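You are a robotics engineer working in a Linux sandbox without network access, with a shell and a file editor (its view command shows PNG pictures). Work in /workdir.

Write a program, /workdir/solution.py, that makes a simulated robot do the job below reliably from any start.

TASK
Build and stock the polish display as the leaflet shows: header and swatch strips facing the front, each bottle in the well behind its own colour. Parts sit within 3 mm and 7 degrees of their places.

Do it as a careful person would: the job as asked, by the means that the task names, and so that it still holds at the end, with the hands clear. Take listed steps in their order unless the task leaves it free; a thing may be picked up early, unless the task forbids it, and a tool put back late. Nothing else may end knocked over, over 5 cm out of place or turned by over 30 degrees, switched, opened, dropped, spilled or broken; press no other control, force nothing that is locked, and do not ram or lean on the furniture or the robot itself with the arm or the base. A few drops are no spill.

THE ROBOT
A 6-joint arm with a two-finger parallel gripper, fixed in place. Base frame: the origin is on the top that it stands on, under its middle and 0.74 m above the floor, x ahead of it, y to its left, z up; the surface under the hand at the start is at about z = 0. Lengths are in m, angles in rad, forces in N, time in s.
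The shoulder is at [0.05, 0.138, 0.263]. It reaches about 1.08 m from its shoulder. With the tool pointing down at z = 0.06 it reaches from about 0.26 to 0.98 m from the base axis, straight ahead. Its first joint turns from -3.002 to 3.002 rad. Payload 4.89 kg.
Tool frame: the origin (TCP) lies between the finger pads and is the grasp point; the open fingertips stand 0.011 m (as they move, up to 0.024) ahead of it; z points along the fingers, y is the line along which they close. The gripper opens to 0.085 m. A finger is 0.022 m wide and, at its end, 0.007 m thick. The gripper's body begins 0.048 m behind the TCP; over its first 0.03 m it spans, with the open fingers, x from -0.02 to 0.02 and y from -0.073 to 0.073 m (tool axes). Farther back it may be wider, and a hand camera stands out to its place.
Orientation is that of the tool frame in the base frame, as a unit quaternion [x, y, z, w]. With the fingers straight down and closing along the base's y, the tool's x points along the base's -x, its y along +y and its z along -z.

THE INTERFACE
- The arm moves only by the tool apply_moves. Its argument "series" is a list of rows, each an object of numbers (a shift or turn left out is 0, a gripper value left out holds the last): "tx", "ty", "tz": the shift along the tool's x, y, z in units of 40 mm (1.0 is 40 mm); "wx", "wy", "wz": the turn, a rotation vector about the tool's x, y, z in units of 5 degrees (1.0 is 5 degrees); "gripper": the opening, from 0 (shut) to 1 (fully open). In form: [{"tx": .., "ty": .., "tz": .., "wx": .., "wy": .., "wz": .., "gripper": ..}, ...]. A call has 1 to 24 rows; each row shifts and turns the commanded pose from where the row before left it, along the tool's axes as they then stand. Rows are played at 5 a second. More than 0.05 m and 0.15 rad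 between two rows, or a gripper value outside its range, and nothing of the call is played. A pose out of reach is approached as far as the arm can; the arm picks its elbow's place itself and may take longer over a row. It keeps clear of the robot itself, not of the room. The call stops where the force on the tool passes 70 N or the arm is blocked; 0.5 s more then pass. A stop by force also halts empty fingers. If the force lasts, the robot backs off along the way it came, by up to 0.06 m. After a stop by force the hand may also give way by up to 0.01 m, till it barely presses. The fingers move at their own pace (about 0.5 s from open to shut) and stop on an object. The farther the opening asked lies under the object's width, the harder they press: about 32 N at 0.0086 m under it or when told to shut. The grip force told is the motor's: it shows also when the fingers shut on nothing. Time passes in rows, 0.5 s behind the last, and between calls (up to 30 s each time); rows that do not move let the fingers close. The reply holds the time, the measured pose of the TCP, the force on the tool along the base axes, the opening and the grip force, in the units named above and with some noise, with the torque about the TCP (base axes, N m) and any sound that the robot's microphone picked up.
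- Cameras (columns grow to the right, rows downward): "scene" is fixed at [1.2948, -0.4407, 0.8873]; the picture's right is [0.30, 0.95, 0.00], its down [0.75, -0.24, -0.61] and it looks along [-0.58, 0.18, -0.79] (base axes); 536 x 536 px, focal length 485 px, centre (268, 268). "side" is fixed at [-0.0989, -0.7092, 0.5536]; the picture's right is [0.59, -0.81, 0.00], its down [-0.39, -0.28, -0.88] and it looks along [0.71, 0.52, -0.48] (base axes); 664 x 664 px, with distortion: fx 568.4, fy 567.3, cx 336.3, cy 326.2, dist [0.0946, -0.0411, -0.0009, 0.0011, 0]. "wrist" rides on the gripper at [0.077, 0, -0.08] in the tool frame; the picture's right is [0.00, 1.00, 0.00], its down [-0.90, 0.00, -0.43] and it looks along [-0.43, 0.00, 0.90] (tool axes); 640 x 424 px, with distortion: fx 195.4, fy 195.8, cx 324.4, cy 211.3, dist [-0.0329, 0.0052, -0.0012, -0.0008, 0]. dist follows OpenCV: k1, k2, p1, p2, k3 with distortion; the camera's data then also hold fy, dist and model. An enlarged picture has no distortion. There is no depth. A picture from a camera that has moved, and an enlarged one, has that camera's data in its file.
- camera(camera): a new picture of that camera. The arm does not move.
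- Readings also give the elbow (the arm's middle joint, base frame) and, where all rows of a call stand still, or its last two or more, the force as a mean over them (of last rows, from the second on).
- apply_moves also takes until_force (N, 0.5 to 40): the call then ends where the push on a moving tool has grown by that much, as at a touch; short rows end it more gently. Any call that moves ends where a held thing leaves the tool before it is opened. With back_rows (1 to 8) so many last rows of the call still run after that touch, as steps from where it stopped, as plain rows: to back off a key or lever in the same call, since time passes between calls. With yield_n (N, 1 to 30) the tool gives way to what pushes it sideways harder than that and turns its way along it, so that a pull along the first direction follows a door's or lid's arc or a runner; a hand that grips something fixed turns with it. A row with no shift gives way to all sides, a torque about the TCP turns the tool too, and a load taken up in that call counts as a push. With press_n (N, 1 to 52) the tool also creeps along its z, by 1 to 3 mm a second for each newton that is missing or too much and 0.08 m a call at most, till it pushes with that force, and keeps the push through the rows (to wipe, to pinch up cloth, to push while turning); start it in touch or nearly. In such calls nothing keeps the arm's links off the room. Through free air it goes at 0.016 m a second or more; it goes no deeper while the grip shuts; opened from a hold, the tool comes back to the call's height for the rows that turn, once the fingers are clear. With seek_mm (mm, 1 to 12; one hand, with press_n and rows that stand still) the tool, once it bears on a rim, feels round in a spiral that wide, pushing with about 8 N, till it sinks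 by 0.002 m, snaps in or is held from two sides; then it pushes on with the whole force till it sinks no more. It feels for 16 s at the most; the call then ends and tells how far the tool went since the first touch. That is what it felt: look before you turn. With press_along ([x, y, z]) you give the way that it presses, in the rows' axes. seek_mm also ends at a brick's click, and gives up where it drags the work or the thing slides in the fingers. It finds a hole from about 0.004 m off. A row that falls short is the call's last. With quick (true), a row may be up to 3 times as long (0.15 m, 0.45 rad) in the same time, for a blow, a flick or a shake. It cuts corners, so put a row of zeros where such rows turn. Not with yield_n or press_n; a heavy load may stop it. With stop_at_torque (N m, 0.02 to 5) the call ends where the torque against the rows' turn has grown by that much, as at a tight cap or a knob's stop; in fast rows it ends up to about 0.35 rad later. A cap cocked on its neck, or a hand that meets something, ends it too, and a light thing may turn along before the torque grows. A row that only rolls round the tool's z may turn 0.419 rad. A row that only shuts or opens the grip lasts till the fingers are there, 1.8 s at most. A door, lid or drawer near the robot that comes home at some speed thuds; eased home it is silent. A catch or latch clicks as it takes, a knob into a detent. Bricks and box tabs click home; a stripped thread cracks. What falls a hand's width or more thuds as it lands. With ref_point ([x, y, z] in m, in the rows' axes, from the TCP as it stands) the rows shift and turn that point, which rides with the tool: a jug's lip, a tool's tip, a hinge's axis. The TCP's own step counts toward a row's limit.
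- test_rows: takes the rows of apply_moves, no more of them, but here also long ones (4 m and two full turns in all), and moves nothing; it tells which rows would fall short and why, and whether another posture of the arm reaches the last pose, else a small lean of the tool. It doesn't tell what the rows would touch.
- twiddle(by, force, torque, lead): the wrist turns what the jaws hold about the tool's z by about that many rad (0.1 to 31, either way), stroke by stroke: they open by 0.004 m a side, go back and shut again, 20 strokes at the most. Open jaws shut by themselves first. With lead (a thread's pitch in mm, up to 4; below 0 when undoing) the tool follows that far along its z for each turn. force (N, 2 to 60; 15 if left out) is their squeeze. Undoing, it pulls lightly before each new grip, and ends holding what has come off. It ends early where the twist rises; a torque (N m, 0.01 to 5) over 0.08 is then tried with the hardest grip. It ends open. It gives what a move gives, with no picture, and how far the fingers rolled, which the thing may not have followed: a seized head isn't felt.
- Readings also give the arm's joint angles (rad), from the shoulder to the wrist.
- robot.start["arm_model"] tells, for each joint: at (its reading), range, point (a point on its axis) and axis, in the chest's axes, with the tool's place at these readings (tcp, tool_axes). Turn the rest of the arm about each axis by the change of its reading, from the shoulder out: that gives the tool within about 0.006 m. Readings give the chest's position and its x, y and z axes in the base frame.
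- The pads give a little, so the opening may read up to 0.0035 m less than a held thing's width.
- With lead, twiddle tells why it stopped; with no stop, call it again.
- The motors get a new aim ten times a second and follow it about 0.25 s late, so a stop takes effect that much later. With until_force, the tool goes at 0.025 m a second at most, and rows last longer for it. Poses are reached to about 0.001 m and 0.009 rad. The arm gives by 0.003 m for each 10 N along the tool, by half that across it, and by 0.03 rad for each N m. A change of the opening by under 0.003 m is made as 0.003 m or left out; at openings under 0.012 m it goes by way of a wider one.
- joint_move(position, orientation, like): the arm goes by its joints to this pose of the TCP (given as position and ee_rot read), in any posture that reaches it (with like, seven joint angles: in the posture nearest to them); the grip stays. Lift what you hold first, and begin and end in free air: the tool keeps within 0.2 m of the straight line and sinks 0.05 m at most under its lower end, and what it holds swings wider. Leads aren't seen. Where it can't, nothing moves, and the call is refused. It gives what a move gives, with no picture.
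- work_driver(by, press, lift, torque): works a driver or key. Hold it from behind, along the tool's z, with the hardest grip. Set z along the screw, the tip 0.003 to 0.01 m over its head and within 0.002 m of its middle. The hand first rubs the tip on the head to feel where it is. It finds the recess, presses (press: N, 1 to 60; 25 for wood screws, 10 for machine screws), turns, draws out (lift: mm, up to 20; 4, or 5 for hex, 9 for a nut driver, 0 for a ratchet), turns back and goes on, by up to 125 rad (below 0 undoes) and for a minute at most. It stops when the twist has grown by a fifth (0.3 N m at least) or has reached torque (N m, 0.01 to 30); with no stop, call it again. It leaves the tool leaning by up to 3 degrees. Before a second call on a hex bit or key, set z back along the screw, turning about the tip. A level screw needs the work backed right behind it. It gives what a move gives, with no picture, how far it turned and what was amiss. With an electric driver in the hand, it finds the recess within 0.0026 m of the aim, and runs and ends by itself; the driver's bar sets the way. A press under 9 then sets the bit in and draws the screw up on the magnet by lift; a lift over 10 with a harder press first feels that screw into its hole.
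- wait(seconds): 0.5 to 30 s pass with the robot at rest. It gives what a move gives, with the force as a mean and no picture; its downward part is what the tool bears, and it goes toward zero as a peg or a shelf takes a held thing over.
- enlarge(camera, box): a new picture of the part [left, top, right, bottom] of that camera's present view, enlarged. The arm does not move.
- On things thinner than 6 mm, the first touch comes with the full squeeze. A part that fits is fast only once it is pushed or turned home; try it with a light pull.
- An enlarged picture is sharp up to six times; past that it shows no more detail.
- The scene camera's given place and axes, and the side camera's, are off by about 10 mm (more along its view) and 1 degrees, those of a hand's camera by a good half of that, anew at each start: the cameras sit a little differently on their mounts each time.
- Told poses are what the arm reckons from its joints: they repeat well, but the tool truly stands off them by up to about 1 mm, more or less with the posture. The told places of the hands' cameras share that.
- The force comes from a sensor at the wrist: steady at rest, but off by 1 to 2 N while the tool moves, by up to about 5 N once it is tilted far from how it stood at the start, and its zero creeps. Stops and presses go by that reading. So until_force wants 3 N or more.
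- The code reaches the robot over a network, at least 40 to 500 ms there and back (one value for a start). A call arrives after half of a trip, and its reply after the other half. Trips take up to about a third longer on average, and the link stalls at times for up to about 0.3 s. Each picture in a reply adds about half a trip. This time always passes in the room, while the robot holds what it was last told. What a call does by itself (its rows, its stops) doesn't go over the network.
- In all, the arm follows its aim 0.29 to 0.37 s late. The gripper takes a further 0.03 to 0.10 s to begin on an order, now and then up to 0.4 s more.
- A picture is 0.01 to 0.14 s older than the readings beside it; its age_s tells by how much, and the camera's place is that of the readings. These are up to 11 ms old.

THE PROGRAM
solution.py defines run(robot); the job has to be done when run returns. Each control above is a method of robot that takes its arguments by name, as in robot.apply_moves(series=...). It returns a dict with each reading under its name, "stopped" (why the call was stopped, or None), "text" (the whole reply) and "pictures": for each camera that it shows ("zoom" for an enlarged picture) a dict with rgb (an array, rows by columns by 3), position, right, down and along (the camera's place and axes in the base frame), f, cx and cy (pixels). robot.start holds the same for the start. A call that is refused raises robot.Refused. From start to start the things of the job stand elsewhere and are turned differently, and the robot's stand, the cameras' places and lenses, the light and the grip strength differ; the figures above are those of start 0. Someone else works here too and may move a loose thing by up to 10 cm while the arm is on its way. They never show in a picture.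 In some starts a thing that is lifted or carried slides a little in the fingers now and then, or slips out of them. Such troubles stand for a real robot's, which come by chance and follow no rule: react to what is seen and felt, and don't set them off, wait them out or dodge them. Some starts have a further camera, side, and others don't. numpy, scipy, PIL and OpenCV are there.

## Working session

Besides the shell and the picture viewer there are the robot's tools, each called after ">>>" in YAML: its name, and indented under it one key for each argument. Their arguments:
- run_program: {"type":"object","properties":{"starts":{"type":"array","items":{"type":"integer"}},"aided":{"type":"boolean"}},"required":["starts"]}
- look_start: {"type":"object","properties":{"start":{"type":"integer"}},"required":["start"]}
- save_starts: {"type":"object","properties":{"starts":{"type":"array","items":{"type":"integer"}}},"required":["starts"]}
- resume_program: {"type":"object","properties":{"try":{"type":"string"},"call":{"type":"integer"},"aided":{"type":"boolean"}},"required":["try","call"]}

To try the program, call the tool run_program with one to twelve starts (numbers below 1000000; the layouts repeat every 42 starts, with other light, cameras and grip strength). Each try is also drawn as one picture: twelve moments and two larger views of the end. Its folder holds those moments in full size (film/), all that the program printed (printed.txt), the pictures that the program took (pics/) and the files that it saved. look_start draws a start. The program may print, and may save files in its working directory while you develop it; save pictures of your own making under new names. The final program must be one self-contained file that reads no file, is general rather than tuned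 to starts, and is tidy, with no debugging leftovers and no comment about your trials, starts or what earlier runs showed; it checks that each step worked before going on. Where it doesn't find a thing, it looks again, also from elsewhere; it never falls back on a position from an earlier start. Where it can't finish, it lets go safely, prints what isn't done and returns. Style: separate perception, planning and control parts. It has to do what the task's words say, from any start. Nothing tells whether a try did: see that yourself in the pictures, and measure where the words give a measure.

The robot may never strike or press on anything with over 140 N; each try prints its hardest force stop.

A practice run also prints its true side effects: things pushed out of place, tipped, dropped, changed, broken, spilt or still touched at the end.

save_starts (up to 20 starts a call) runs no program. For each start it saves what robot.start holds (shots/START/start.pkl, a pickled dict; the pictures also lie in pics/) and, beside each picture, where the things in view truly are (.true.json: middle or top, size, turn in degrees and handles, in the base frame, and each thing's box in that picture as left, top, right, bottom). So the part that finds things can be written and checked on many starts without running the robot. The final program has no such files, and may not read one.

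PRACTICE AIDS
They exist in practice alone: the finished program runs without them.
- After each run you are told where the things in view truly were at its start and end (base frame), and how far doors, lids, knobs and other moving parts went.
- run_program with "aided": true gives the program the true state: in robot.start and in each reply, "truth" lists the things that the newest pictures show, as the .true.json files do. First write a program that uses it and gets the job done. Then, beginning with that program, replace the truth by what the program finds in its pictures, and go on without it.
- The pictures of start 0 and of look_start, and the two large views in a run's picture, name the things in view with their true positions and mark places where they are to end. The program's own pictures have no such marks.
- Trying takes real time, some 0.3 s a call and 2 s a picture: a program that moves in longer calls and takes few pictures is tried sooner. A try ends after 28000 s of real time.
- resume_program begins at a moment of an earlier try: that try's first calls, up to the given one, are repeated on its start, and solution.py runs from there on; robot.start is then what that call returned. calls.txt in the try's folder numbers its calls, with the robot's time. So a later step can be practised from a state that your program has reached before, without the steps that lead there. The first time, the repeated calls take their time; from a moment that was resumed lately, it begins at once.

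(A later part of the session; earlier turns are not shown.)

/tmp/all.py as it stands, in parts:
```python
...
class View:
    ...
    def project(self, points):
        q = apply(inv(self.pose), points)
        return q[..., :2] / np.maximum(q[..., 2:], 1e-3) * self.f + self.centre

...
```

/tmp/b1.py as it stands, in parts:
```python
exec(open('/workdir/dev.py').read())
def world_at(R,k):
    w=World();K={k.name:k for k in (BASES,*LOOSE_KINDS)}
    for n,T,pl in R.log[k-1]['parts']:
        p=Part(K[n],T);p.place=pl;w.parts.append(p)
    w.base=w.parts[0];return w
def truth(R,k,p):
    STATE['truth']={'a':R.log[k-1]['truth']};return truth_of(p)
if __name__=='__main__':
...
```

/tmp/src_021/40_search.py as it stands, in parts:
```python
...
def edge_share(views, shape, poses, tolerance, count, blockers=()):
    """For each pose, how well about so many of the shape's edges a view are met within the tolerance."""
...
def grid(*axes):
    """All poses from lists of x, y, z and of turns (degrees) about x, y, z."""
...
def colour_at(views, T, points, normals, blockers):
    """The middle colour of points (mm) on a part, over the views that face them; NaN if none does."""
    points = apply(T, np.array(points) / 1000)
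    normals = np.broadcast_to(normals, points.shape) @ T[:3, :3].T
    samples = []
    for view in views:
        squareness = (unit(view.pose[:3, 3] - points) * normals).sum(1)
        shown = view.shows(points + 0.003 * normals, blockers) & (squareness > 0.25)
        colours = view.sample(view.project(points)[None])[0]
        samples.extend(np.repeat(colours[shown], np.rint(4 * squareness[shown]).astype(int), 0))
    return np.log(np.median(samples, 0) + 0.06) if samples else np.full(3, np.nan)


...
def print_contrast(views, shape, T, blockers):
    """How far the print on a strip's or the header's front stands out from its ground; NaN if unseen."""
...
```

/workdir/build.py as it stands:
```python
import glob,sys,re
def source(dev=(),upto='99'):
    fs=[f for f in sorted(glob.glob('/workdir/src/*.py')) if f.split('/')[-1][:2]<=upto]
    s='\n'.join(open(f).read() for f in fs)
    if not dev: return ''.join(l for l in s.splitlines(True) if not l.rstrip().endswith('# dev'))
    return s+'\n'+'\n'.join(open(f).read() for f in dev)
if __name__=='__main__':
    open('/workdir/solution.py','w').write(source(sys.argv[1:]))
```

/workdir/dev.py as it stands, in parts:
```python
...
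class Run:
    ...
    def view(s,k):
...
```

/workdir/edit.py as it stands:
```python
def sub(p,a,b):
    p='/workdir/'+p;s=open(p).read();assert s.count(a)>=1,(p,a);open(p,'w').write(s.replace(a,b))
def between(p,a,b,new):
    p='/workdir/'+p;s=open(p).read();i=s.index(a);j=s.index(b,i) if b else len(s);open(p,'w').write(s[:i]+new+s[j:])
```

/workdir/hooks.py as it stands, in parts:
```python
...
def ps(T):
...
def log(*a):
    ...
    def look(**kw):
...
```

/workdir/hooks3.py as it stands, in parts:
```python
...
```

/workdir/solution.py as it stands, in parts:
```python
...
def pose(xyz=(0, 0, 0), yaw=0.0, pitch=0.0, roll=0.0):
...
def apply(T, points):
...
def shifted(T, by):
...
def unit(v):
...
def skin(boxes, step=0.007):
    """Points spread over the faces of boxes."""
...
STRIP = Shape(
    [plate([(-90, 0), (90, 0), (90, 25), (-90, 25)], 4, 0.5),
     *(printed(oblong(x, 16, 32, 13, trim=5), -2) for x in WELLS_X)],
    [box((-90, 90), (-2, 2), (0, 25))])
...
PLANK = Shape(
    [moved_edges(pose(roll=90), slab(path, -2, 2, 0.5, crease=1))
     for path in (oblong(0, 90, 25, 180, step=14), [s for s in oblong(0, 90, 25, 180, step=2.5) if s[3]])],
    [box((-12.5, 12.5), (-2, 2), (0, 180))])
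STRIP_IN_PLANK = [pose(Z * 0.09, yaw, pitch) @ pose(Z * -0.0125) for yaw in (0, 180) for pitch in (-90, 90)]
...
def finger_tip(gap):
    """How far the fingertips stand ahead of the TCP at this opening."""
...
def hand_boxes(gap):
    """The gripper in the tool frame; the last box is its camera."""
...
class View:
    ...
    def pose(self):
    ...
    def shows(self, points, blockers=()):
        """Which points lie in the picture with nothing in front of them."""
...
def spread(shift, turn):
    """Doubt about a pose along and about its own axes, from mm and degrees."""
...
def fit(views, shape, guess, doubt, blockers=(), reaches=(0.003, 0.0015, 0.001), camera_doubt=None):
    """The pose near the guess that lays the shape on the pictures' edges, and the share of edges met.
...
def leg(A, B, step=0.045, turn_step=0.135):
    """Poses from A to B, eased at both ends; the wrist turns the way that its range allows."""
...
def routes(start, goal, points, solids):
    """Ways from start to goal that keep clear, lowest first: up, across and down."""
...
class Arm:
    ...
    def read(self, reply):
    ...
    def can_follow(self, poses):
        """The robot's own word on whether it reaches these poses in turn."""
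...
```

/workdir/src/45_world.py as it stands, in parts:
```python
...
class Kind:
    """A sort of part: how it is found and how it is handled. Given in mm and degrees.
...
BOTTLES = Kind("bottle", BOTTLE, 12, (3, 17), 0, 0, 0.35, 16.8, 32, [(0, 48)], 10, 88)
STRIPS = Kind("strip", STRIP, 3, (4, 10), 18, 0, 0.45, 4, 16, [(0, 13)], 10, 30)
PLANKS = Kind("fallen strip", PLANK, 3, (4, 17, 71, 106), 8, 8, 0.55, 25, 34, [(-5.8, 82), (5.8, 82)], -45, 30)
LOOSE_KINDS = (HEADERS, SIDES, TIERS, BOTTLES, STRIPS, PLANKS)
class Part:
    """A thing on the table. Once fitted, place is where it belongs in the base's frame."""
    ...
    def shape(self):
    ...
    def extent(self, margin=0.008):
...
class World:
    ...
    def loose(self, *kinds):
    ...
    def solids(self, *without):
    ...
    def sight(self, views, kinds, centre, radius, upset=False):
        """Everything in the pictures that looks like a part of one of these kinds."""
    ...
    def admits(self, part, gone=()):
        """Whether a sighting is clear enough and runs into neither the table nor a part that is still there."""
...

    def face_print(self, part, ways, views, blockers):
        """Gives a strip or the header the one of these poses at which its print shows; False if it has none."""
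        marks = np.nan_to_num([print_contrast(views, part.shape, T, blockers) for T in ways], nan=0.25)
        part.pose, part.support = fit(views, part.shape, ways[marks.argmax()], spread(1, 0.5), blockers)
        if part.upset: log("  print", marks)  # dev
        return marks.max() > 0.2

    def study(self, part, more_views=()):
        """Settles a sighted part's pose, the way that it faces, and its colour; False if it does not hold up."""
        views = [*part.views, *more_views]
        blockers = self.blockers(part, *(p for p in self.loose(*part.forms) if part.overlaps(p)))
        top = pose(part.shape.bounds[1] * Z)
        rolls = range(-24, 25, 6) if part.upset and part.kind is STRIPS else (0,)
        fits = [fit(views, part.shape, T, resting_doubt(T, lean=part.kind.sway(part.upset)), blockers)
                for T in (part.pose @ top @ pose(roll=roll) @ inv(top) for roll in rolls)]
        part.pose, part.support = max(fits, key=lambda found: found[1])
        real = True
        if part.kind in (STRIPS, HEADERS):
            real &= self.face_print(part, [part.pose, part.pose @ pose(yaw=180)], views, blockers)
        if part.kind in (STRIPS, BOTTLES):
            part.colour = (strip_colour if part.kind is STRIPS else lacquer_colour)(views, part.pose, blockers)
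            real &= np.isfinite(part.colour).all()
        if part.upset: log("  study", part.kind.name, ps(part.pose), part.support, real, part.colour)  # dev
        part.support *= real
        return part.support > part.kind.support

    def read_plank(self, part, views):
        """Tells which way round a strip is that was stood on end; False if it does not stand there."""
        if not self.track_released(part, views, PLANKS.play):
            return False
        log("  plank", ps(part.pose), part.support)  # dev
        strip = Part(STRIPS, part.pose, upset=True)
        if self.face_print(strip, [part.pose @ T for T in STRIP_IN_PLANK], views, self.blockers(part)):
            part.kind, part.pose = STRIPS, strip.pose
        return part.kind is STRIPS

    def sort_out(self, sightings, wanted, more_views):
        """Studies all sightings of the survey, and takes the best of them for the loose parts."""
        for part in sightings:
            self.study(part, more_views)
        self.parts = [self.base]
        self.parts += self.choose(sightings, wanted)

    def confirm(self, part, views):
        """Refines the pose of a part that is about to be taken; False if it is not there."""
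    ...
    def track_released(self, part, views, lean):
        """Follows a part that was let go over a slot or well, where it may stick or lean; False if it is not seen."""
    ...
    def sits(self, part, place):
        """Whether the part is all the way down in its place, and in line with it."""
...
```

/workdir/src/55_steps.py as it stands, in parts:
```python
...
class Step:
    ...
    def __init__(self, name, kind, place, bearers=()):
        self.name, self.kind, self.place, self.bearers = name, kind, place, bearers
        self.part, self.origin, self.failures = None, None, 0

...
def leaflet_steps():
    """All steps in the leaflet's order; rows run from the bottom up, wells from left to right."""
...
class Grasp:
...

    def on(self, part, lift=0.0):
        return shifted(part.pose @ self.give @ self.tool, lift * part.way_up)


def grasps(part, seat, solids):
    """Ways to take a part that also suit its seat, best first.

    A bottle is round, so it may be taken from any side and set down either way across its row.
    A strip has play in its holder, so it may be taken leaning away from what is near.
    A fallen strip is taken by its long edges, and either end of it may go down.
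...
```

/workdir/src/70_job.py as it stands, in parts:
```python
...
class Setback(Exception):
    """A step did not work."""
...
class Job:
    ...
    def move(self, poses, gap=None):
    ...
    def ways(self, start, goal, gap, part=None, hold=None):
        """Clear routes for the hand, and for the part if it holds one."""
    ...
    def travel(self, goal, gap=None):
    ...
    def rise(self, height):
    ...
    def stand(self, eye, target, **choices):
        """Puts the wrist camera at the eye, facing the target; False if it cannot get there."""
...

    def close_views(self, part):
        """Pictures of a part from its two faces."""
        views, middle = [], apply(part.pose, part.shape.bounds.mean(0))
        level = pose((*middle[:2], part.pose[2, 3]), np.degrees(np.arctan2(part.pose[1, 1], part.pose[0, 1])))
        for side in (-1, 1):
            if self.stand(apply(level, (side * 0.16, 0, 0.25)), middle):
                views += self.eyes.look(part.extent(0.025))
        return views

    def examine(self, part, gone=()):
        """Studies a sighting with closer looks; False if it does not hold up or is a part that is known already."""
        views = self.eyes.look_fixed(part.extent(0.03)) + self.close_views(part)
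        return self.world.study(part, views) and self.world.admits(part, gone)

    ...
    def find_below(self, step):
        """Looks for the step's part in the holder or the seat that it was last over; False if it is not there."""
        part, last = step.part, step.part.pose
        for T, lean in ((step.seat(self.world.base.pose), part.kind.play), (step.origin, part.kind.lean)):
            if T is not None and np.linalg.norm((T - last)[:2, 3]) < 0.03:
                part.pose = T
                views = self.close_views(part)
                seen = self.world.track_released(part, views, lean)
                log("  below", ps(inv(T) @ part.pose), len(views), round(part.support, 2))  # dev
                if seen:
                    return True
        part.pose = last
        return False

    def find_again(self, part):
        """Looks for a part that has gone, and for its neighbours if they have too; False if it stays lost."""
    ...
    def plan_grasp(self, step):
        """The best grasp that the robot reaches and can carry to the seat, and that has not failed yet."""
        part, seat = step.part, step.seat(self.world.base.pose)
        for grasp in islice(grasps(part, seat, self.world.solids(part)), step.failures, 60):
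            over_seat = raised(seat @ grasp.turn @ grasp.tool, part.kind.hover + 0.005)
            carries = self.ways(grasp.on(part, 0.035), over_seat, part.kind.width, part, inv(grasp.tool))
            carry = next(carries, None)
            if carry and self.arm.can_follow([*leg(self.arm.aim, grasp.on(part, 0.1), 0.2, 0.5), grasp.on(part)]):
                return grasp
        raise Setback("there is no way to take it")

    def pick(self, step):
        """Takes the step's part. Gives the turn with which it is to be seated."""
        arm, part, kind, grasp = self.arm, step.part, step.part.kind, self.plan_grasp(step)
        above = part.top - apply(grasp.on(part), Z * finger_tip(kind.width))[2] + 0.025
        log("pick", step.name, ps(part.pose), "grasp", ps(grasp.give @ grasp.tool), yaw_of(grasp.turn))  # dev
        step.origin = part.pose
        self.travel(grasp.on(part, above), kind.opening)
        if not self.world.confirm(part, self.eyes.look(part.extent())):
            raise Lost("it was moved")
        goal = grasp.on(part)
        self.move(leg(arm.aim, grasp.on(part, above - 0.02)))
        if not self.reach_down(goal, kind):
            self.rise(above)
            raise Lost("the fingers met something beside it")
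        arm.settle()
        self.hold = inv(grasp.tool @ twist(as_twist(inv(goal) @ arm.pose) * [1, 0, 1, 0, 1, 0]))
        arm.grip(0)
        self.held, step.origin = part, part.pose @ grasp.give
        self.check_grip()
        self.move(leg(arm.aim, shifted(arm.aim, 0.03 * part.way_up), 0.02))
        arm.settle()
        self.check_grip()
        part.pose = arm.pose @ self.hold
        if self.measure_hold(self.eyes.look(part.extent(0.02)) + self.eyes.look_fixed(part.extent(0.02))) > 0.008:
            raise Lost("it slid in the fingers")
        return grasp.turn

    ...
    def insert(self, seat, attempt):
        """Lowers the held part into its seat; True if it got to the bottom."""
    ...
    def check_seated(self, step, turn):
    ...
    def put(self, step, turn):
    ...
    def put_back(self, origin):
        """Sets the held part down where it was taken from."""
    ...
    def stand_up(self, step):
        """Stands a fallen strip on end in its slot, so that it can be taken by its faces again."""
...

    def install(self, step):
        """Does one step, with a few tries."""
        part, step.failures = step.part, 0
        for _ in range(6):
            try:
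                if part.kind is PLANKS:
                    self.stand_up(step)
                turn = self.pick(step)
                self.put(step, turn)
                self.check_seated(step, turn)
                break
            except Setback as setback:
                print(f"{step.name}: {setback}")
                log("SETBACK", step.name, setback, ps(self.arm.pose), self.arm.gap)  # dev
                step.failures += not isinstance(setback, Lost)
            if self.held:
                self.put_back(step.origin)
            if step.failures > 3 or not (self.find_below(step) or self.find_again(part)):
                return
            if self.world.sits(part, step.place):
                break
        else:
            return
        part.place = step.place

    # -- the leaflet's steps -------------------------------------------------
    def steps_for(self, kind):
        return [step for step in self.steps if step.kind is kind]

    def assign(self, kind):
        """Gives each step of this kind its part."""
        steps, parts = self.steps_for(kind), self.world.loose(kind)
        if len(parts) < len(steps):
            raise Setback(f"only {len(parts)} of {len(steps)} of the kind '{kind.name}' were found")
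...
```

```bash
cd /workdir && for s in 32; do echo "=== $s"; awk '/HOOK/{print} /pick (bottom|middle|top) strip/{g=1} g&&/LOST/{f=1} f' runs/021_start$s/log.txt | grep -vE "display|play |truth [a-z]|print" | cut -c1-150 | head -70; done
```

```text
=== 32
 138 #28 HOOK drop strip 1 where 2
 393 #80   LOST at (572.4 -351.0 104.3 | -1.1 0.3 0.5) 0.0 stopped in row 7: the held thing left the tool; the commanded pose is now the measured one
 396 #80 SETBACK bottom strip it is not in the fingers (567.9 -351.3 194.7 | -1.2 -9.7 -179.4) 0.016
 400 #80     TRUTH tilt cream swatch strip [0.574, -0.405, 0.016] -7.0 37
 406 #82   below (0.3 1.3 0.7 | -0.1 -0.2 0.1) 2 0.25
 418 #84   confirm strip (-1.0 0.8 -0.0 | -0.6 -0.0 -0.2) 0.14
 418 #84 zone [ 0.57 -0.35  0.1 ] ['strip', 'fallen strip'] [('strip', 0.65), ('strip', 0.64), ('strip', 0.58), ('strip', 0.56), ('strip', 0.49), ('fa
 440 #88   study strip (572.5 -411.3 4.6 | -6.7 0.0 -33.5) 0.5361 True [-0.11 -0.13 -0.23]
 440 #88   found again strip (572.5 -411.3 4.6 | -6.7 0.0 -33.5) 0.54 [-0.11 -0.13 -0.23] [-0.66 -0.7  -0.81]
 440 #88   seated (-1.2 -84.0 -7.1 | -7.8 -0.1 -33.4) 0.25 [-5.84 77.73 34.3 ]
 440 #88 pick bottom strip (572.5 -411.3 4.6 | -6.7 0.0 -33.5) grasp (-4.3 0.0 39.3 | 0.0 -10.0 180.0) 0.0
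 449 #89   confirm strip (0.3 0.0 -0.0 | 0.1 -0.0 -0.0) 0.53
 459 #89     TRUTH tilt cream swatch strip [0.575, -0.388, 0.039] -7.0 34
 459 #92   in hand 3 (-0.3 0.3 -0.2 | -0.1 0.3 -0.2) 0.71
 469 #96   in hand 3 (0.1 -0.1 -0.2 | 0.0 -0.0 -0.1) 0.77
 480 #96   down (0.1 0.6 0.0 | 0.0 -0.2 0.1) [-2.6  1.3  8.8] [0.1, 0.03, 0.07] 
 486 #100   seated (0.3 -0.0 0.1 | 0.2 -0.2 -0.6) 0.76 [0.35 0.26 0.62]
 486 #100 pick middle strip (565.7 -476.4 3.2 | -6.6 -0.0 3.7) grasp (-4.3 0.0 39.3 | 0.0 -10.0 180.0) 0.0
 496 #101   confirm strip (0.0 2.1 0.1 | -0.1 0.0 0.9) 0.73
 507 #101     TRUTH tilt silver swatch strip [0.566, -0.478, 0.046] -7.0 4
 507 #104   in hand 3 (-0.2 0.2 0.0 | -0.1 0.3 -0.2) 0.59
 521 #104   LOST at (570.7 -264.8 90.7 | 1.0 0.2 0.2) 0.0 None
 524 #104 SETBACK middle strip it is not in the fingers (566.8 -265.6 180.4 | 1.0 -9.9 -179.6) 0.016
 534 #106   below (-1.8 0.6 1.2 | -0.0 -0.2 -1.4) 2 0.43
 546 #108   confirm strip (0.9 -0.3 0.6 | -0.1 -0.0 0.2) 0.22
 546 #108 zone [ 0.57 -0.26  0.09] ['strip', 'fallen strip'] [('strip', 0.6), ('strip', 0.58), ('fallen strip', 0.67)]
 564 #110 zone [ 0.57 -0.26  0.09] ['strip', 'fallen strip'] [('strip', 0.69), ('strip', 0.66), ('strip', 0.53), ('strip', 0.49)]
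 592 #114   study strip (578.7 -482.5 -2.0 | 172.9 -0.1 23.9) 0.3304 False [nan nan nan]
 606 #118   study strip (574.9 -408.1 6.4 | 172.9 -0.0 26.3) 0.3503 False [nan nan nan]
 618 #120 zone [ 0.57 -0.37 -0.  ] ['strip', 'fallen strip'] [('strip', 0.73), ('strip', 0.72), ('strip', 0.68), ('strip', 0.67), ('strip', 0.57), ('f
 649 #124   study strip (396.3 -381.2 5.1 | 92.7 -1.9 22.9) 0.3289 False [nan nan nan]
 662 #128   study strip (389.6 -279.8 5.0 | 94.8 2.0 23.4) 0.3814 False [nan nan nan]
 676 #130 zone [ 0.24 -0.35  0.  ] ['strip', 'fallen strip'] [('strip', 0.71), ('strip', 0.66), ('strip', 0.65), ('strip', 0.62)]
 707 #134   study strip (386.4 -283.5 7.5 | -86.3 0.2 20.2) 0.4001 False [-0.24 -0.24 -0.22]
 720 #138   study strip (393.5 -391.6 7.3 | -86.3 0.2 20.1) 0.3708 True [-0.21 -0.2  -0.18]
 734 #140 zone [ 0.9  -0.34 -0.  ] ['strip', 'fallen strip'] [('strip', 0.51), ('strip', 0.45)]
 763 #142 zone [ 0.57 -0.09 -0.  ] ['strip', 'fallen strip'] [('strip', 0.82), ('strip', 0.82), ('strip', 0.74), ('strip', 0.58)]
 793 #146   study strip (387.8 -269.9 3.1 | 93.8 -0.1 27.6) 0.3681 False [nan nan nan]
 807 #148 zone [ 0.24 -0.05  0.  ] ['strip', 'fallen strip'] [('strip', 0.68)]
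 836 #152   study strip (385.1 -263.1 7.8 | -86.2 0.1 19.0) 0.3927 True [-0.24 -0.25 -0.22]
 850 #154 zone [ 0.9  -0.04 -0.  ] ['strip', 'fallen strip'] [('strip', 0.57), ('strip', 0.51)]
 882 #158   study strip (687.9 118.2 -1.0 | -0.3 0.2 0.8) 0.2097 True [-0.96 -0.94 -0.82]
 882 #158 pick top strip (569.3 -445.5 3.6 | -6.7 -0.0 -3.1) grasp (-4.3 0.0 39.3 | 0.0 -10.0 180.0) 0.0
 892 #159   confirm strip (-0.1 -0.4 0.0 | -0.6 -0.0 0.0) 0.76
 903 #162   in hand 3 (-0.1 0.1 0.3 | -0.0 0.1 -0.0) 0.69
 912 #166   in hand 3 (0.0 0.3 0.1 | -0.0 -0.1 -0.0) 0.74
 924 #166   down (0.9 -0.1 0.3 | 0.3 -0.0 0.1) [-1.1  1.4  9.1] [0.09, -0.08, 0.05] 
 929 #170   seated (0.4 -0.5 0.2 | 0.3 -0.2 0.2) 0.75 [0.53 0.63 0.37]
 929 #170 pick middle strip (570.7 -264.8 90.7 | 1.0 0.2 0.2) grasp (-4.3 0.0 39.3 | 0.0 -10.0 180.0) 0.0
 938 #171   confirm strip (0.2 -0.1 0.0 | -0.2 -0.0 0.2) 0.47
 946 #171   LOST at (570.9 -265.0 90.7 | 1.0 0.2 0.1) 0.0 None
 949 #171 SETBACK middle strip it is not in the fingers (566.8 -264.8 179.9 | 1.0 -9.8 -179.9) 0.016
 959 #173   below (-3.2 -1.4 -1.5 | -0.3 -0.1 -1.5) 2 0.46
 959 #173   seated (-3.7 -1.2 -1.4 | -0.1 -0.1 -1.5) 0.46 [-1.27  4.03  1.55]
 959 #173 pick middle strip (567.5 -272.8 59.4 | 1.0 0.0 -1.6) grasp (-4.3 0.0 39.3 | 0.0 -10.0 180.0) 0.0
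 966 #174   confirm strip (-0.6 1.4 -0.0 | 0.2 0.0 -0.0) 0.52
 977 #177   in hand 3 (4.6 0.4 9.5 | -0.0 -0.4 -0.1) 0.67
 977 #177 SETBACK middle strip it slid in the fingers (562.6 -269.4 128.6 | 1.4 -10.0 178.3) 0.0041
 992 #177   down (0.6 -0.1 5.0 | -0.1 0.0 -0.2) [-0.3 -0.7  0.3] [0.06, -0.09, 0.06] stopped in row 14:
1007 #177   seek (6.3 -4.8 5.0 | 0.1 0.0 0.4) [-1.3  6.1  6.1] [0.24, 0.18, -0.02]
1019 #177     TRUTH tilt silver swatch strip [0.572, -0.274, 0.074] 1.0 8
1025 #179   below (1.6 -2.3 2.2 | 0.3 -0.6 -1.1) 2 0.39
1036 #181   below (5.2 -0.2 1.9 | 0.0 -0.0 10.8) 2 0.61
1036 #181   seated (0.9 0.1 0.4 | 0.1 -0.1 9.2) 0.61 [0.88 2.11 9.24]
1036 #181 pick middle strip (572.0 -271.4 61.2 | 1.2 0.0 9.2) grasp (-4.3 0.0 39.3 | 0.0 -10.0 180.0) 0.0
1043 #182   confirm strip (0.3 0.1 -0.0 | -0.1 -0.0 0.0) 0.75
1054 #182     TRUTH tilt silver swatch strip [0.573, -0.278, 0.103] 1.0 9
1054 #185   in hand 3 (-0.3 0.2 -0.4 | -0.2 -0.1 -0.1) 0.68
1061 #189   in hand 3 (-0.2 0.1 0.2 | 0.1 0.2 -0.0) 0.68
1072 #189   down (0.1 -0.1 -0.1 | 0.2 0.0 0.0) [ 0.  -0.8  8.1] [0.15, 0.07, 0.07] 
```

```bash
cd /workdir && cat > /tmp/e7.py <<'EOF'
import sys;sys.path.insert(0,'/workdir')
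from edit import *
sub('src/40_search.py','''        squareness = (unit(view.pose[:3, 3] - points) * normals).sum(1)
        shown = view.shows(points + 0.003 * normals, blockers) & (squareness > 0.25)
''','''        sight = view.pose[:3, 3] - points
        squareness, near = (unit(sight) * normals).sum(1), np.linalg.norm(sight, axis=1) < 0.35
        shown = view.shows(points + 0.003 * normals, blockers) & (squareness > np.where(near, 0.15, 0.25))
''')
sub('src/45_world.py','Kind("strip", STRIP, 3, (4, 10), 18,','Kind("strip", STRIP, 3, (4, 12, 20, 69, 104), 24,')
sub('src/45_world.py','8, 8, 0.55, 25, 34,','8, 8, 0.5, 25, 34,')
between('src/45_world.py','    def face_print(','    def study(','''    def face_print(self, part, ways, views, blockers):
        """Gives a strip or the header the one of these poses at which its print shows; False if it has none.

        Empty slots and rims look much like a strip's edges, so an upset strip has to show its swatches clearly.
        """
        marks = np.nan_to_num([print_contrast(views, part.shape, T, blockers) for T in ways], nan=0.25)
        part.pose, part.support = fit(views, part.shape, ways[marks.argmax()], spread(1, 0.5), blockers)
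        if part.upset: log("  print", marks)  # dev
        return marks.max() > (0.6 if part.upset and part.kind is STRIPS else 0.2)

''')
between('src/45_world.py','    def read_plank(','    def sort_out(','''    def read_plank(self, part, views):
        """Tells which way round a strip is that was stood on end; False if it does not stand there."""
        blockers = self.blockers(part)
        poses = part.pose @ grid((-0.002, 0, 0.002), 0, 0, np.linspace(-12, 12, 49), 0, 0)
        standing = poses[edge_share(views, PLANK, poses, 0.0015, 250, blockers).argmax()]
        log("  plank", ps(standing))  # dev
        strip = Part(STRIPS, standing, upset=True)
        if self.face_print(strip, [standing @ T for T in STRIP_IN_PLANK], views, blockers):
            part.kind, part.pose = STRIPS, strip.pose
        return part.kind is STRIPS

    def find_at(self, part, T, views):
        """Looks for a part that may have dropped into the slot or well at T; False if it is not there."""
        part.pose, part.upset = T, True
        return (self.track_released(part, views, part.kind.lean)
                and (part.kind is not STRIPS or self.face_print(part, [part.pose], views, self.blockers(part))))

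''')
sub('src/55_steps.py','''    def on(self, part, lift=0.0):
        return shifted(part.pose @ self.give @ self.tool, lift * part.way_up)
''','''    def on(self, part, lift=0.0):
        return shifted(part.pose @ self.give @ self.tool, lift * part.way_up)

    def before(self, part, gap):
        """The tool's pose on its way in, with the fingertips this far short of the part."""
        T, way = self.on(part), part.pose[:3, 2] if part.kind is STRIPS else part.way_up
        depth = ((part.extent(0) - apply(T, Z * finger_tip(part.kind.width))) @ way).max()
        return shifted(T, (depth + gap) * way)
''')
sub('src/55_steps.py','self.part, self.origin, self.failures = None, None, 0','self.part, self.origin, self.tries, self.failures = None, None, 0, 0')
between('src/70_job.py','    def close_views(','    def examine(','''    def close_views(self, part):
        """Pictures of a part from its two faces; of a strip, which may lean far, from low down."""
        views, middle = [], apply(part.pose, part.shape.bounds.mean(0))
        level = pose((*middle[:2], part.pose[2, 3]), np.degrees(np.arctan2(part.pose[1, 1], part.pose[0, 1])))
        eyes = [(0.23, 0, 0.2)] * (part.kind is STRIPS) + [(0.16, 0, 0.25), (0.12, 0, 0.3)]
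        for side in (-1, 1):
            if any(self.stand(apply(level, np.multiply(eye, (side, 1, 1))), middle) for eye in eyes):
                views += self.eyes.look(part.extent(0.025))
        return views

''')
between('src/70_job.py','        for T, lean in ((step.seat','        part.pose = last','''        for T in (step.seat(self.world.base.pose), step.origin):
            if T is not None and np.linalg.norm((T - last)[:2, 3]) < 0.03:
                part.pose = T
                seen = self.world.find_at(part, T, self.close_views(part))
                log("  below", ps(inv(T) @ part.pose), seen, round(part.support, 2))  # dev
                if seen:
                    return True
''')
between('src/70_job.py','            carries = self.ways(','        raise Setback("there is no way to take it")','''            legs = (self.ways(grasp.on(part, 0.035), over_seat, part.kind.width, part, inv(grasp.tool)),
                    self.ways(self.arm.aim, grasp.before(part, 0.025), part.kind.opening))
            if (all(next(ways, None) for ways in legs)
                    and self.arm.can_follow([*leg(self.arm.aim, grasp.on(part, 0.1), 0.2, 0.5), grasp.on(part)])):
                return grasp
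''')
sub('src/70_job.py','''        above = part.top - apply(grasp.on(part), Z * finger_tip(kind.width))[2] + 0.025
''','')
sub('src/70_job.py','self.travel(grasp.on(part, above), kind.opening)','self.travel(grasp.before(part, 0.025), kind.opening)')
sub('src/70_job.py','leg(arm.aim, grasp.on(part, above - 0.02))','leg(arm.aim, grasp.before(part, 0.005))')
sub('src/70_job.py','            self.rise(above)\n','            self.move(leg(arm.aim, grasp.before(part, 0.03), 0.02))\n')
between('src/70_job.py','    def install(','    # -- the leaflet','''    def attempt(self, step):
        """One try at a step, which ends with an empty hand; False if it met a setback."""
        step.tries += 1
        try:
            if step.part.kind is PLANKS:
                self.stand_up(step)
            turn = self.pick(step)
            self.put(step, turn)
            self.check_seated(step, turn)
            return True
        except Setback as setback:
            print(f"{step.name}: {setback}")
            log("SETBACK", step.name, setback, ps(self.arm.pose), self.arm.gap)  # dev
            step.failures += not isinstance(setback, Lost)
        if self.held:
            self.put_back(step.origin)
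        return False

    def install(self, step):
        """Does one step. After a setback it finds the part again and, unless that sits in its place, tries anew."""
        part, step.failures = step.part, 0
        for tries_left in range(6, -1, -1):
            if step.tries and not (self.find_below(step) or self.find_again(part)):
                return
            if (step.tries and self.world.sits(part, step.place)
                    or tries_left and step.failures < 4 and self.attempt(step)):
                part.place = step.place
                return
            if step.failures >= 4:
                return

''')
EOF
python /tmp/e7.py && python build.py hooks.py hooks3.py && python -c "import ast;ast.parse(open('/workdir/solution.py').read())" && cat > /tmp/c5.py <<'EOF'
exec(open('/tmp/b1.py').read().split("if __name__")[0])
for name,k,row in (('021_start10',134,1),('021_start11',122,2),('021_start20',114,1)):
    R=Run(name) if name!='021_start1' else None
    w=world_at(R,k);p=w.loose(PLANKS)[0];views=[R.view(k-1),R.view(k)];print(ps(p.pose))
    print(w.read_plank(p,views),ps(p.pose),p.support,truth(R,k,p))
    seat=w.base.pose@leaflet_steps()[4+row].place
    for g in islice(grasps(p,seat,w.solids(p)),3):
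        t=time.time();r=next(routes(R.log[k-1]['tool'],g.before(p,0.025),skin(hand_boxes(0.016),0.012),w.solids()),None)
        print('   ',ps(g.before(p,0.025)),r and len(r),'%.1f'%(time.time()-t))
R=Run('021_start32');w=world_at(R,108);p=max(w.loose(STRIPS),key=lambda p:p.pose[2,3])
t=time.time();s=w.sight([R.view(107),R.view(108)],[STRIPS,PLANKS],p.pose[:3,3],0.17,upset=True);print(time.time()-t)
for q in s: print(q.kind.name,ps(q.pose),round(q.support,2),w.admits(q,[p]),truth(R,108,q))
EOF
python /tmp/c5.py
```

```text
(634.3 -289.1 61.4 | -4.64 0.08 -0.01)
True (621.3 -300.8 149.8 | 85.37 82.21 90.03) 0.0 ('silver', array([-0.22, -0.17,  0.22]), 'yaw -0.4', 'tilt', 90)
    (689.9 -308.5 165.6 | 4.53 49.38 -167.98) None 0.1
    (689.9 -308.5 165.6 | -175.47 -49.38 167.98) None 0.1
    (688.4 -308.6 167.1 | 3.07 44.48 -169.05) 29 0.1
(613.8 -127.9 96.2 | -1.49 0.03 0.01)
True (603.1 -116.6 185.7 | -92.64 83.23 -91.20) 0.0 None
    (677.0 -117.7 191.8 | 154.60 -73.70 -155.15) None 0.1
    (676.4 -117.4 193.9 | 160.49 -69.06 -160.73) None 0.1
    (675.6 -117.2 195.9 | 164.29 -64.29 -164.23) None 0.3
(580.7 -258.3 60.9 | 0.41 0.06 -0.06)
True (593.6 -243.4 148.9 | 89.74 -79.98 -89.30) 0.0 ('silver', array([ 0.82, -1.67,  0.11]), 'yaw 0.3', 'tilt', 90)
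    (520.3 -242.5 157.4 | -154.16 67.62 -152.83) 39 0.2
    (521.2 -242.1 159.3 | -159.20 63.08 -157.42) 38 0.2
    (522.2 -241.8 161.2 | -162.87 58.40 -160.62) 35 0.1
11.636194944381714
strip (561.0 -183.9 25.6 | 1.02 -0.29 -9.92) 0.81 True None
strip (571.8 -339.5 13.2 | -178.80 0.16 27.83) 0.7 False ('cream', array([-1.53, -5.51,  3.69]), 'yaw 179.8', 'tilt', 0)
strip (586.3 -186.1 -2.6 | -178.96 0.11 4.15) 0.6 False None
strip (546.1 -225.3 69.8 | -178.91 0.16 0.70) 0.57 False None
fallen strip (441.7 -328.2 9.8 | 90.69 4.06 95.23) 0.67 False None
```

```bash
cd /workdir && cat > /tmp/e8.py <<'EOF'
import sys;sys.path.insert(0,'/workdir')
from edit import *
sub('src/45_world.py','(4, 12, 20, 69, 104), 24,','(4, 10), 24,')
between('src/45_world.py','    def find_at(','    def sort_out(','''    def find_at(self, part, T, views):
        """Looks for a part that may have dropped into the slot or well at T; False if it is not there.

        A strip may also have come to stand beside the slot.
        """
        part.pose, part.upset = T, True
        if part.kind is not STRIPS:
            return self.track_released(part, views, part.kind.lean)
        found = []
        for across in (0, -4, 4, -7, 7, -10, 10):
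            part.pose = T @ pose((0, across / 1000, 0.007 if across else 0))
            self.track_released(part, views, 0 if across else STRIPS.lean)
            if self.face_print(part, [part.pose], views, self.blockers(part)):
                found.append((part.support, part.pose))
        part.support, part.pose = max(found, key=lambda result: result[0], default=(0.0, T))
        return part.support > STRIPS.support

''')
EOF
python /tmp/e8.py && cat > /tmp/c6.py <<'EOF'
exec(open('/tmp/b1.py').read().split("if __name__")[0])
def RunX(n):
    g=glob.glob;d='/workdir/runs/'+n
    glob.glob=lambda p:[d] if p==d+'*' else g(p)
    R=Run(n);glob.glob=g;return R
if __name__=='__main__':
  for name,k in (('021_start32',106),('021_start32',179),('021_start32',82),('021_start14',82),('021_start1',94),('021_start1',103),('021_start12',82),('021_start17',81),('021_start11',106),('021_start20',98),('020_start4',77),('020_start4',81),('020_start4',85),('020_start13',80),('020_start16',97),('020_start25',73)):
    R=RunX(name);w=world_at(R,k);views=[R.view(k-1),R.view(k)]
    p=min(w.loose(STRIPS),key=lambda p:sum(np.linalg.norm(v.project(apply(p.pose,Z*.0125))-v.size/2) for v in views));T=p.pose
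    t=time.time();r=w.find_at(p,T,views);tr=truth(R,k,p)
    print(name,k,r,ps(inv(T)@p.pose),round(p.support,2),tr and (tr[0],tr[1],tr[-1]),'%.1fs'%(time.time()-t))
EOF
python /tmp/c6.py
```

```text
021_start32 106 True (1.0 6.0 7.8 | -0.13 -0.05 -0.72) 0.6 ('silver', array([-0.26, -0.08,  0.8 ]), 0) 3.1s
021_start32 179 True (1.4 0.3 -0.1 | -0.08 -0.08 9.58) 0.61 ('silver', array([-0.17, -0.77,  0.97]), 8) 3.1s
021_start32 82 False (-4.7 7.4 17.0 | 1.07 -1.64 -4.67) 0.25 None 3.1s
021_start14 82 True (0.2 5.7 7.5 | 0.01 -0.18 -0.11) 0.8 ('cream', array([-0.64,  0.05,  0.42]), 0) 3.3s
021_start1 94 True (-0.3 5.9 7.7 | 0.18 -0.07 -0.18) 0.72 ('silver', array([-0.54,  0.07,  1.17]), 0) 3.2s
021_start1 103 False (-0.6 10.7 22.8 | 0.09 -0.03 2.44) 0.32 None 3.0s
021_start12 82 False (-7.8 6.0 22.2 | 0.31 -0.32 -0.72) 0.32 None 3.4s
021_start17 81 False (-8.0 8.7 23.5 | -0.72 0.95 7.02) 0.31 None 2.9s
021_start11 106 False (0.0 -0.0 0.0 | -0.00 0.00 -0.00) 0.0 None 3.2s
021_start20 98 False (0.0 0.0 0.0 | -0.00 0.00 -0.00) 0.0 ('silver', array([-0.24,  0.7 , -4.54]), 90) 3.0s
020_start4 77 True (-0.5 -0.3 0.0 | 0.29 -0.08 -1.04) 0.63 ('silver', array([0.02, 0.04, 0.91]), 0) 3.3s
020_start4 81 True (-2.5 1.8 2.9 | -0.28 1.81 3.77) 0.68 ('silver', array([-0.86, -0.21,  1.06]), 2) 3.3s
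020_start4 85 False (3.1 1.1 0.8 | 0.66 -1.72 -14.29) 0.44 ('silver', array([-0.24,  6.15, -5.99]), 90) 3.3s
020_start13 80 True (-5.9 -1.6 -0.1 | 0.13 -0.05 -2.17) 0.64 None 3.2s
020_start16 97 False (0.0 0.0 0.0 | -0.00 0.00 0.00) 0.0 None 3.2s
020_start25 73 True (-0.9 -0.3 1.1 | -0.20 -0.04 -2.41) 0.55 ('cream', array([0.39, 0.77, 0.54]), 0) 3.2s
```

```bash
cd /workdir && python build.py hooks.py hooks3.py
```

```text
(no output)
```

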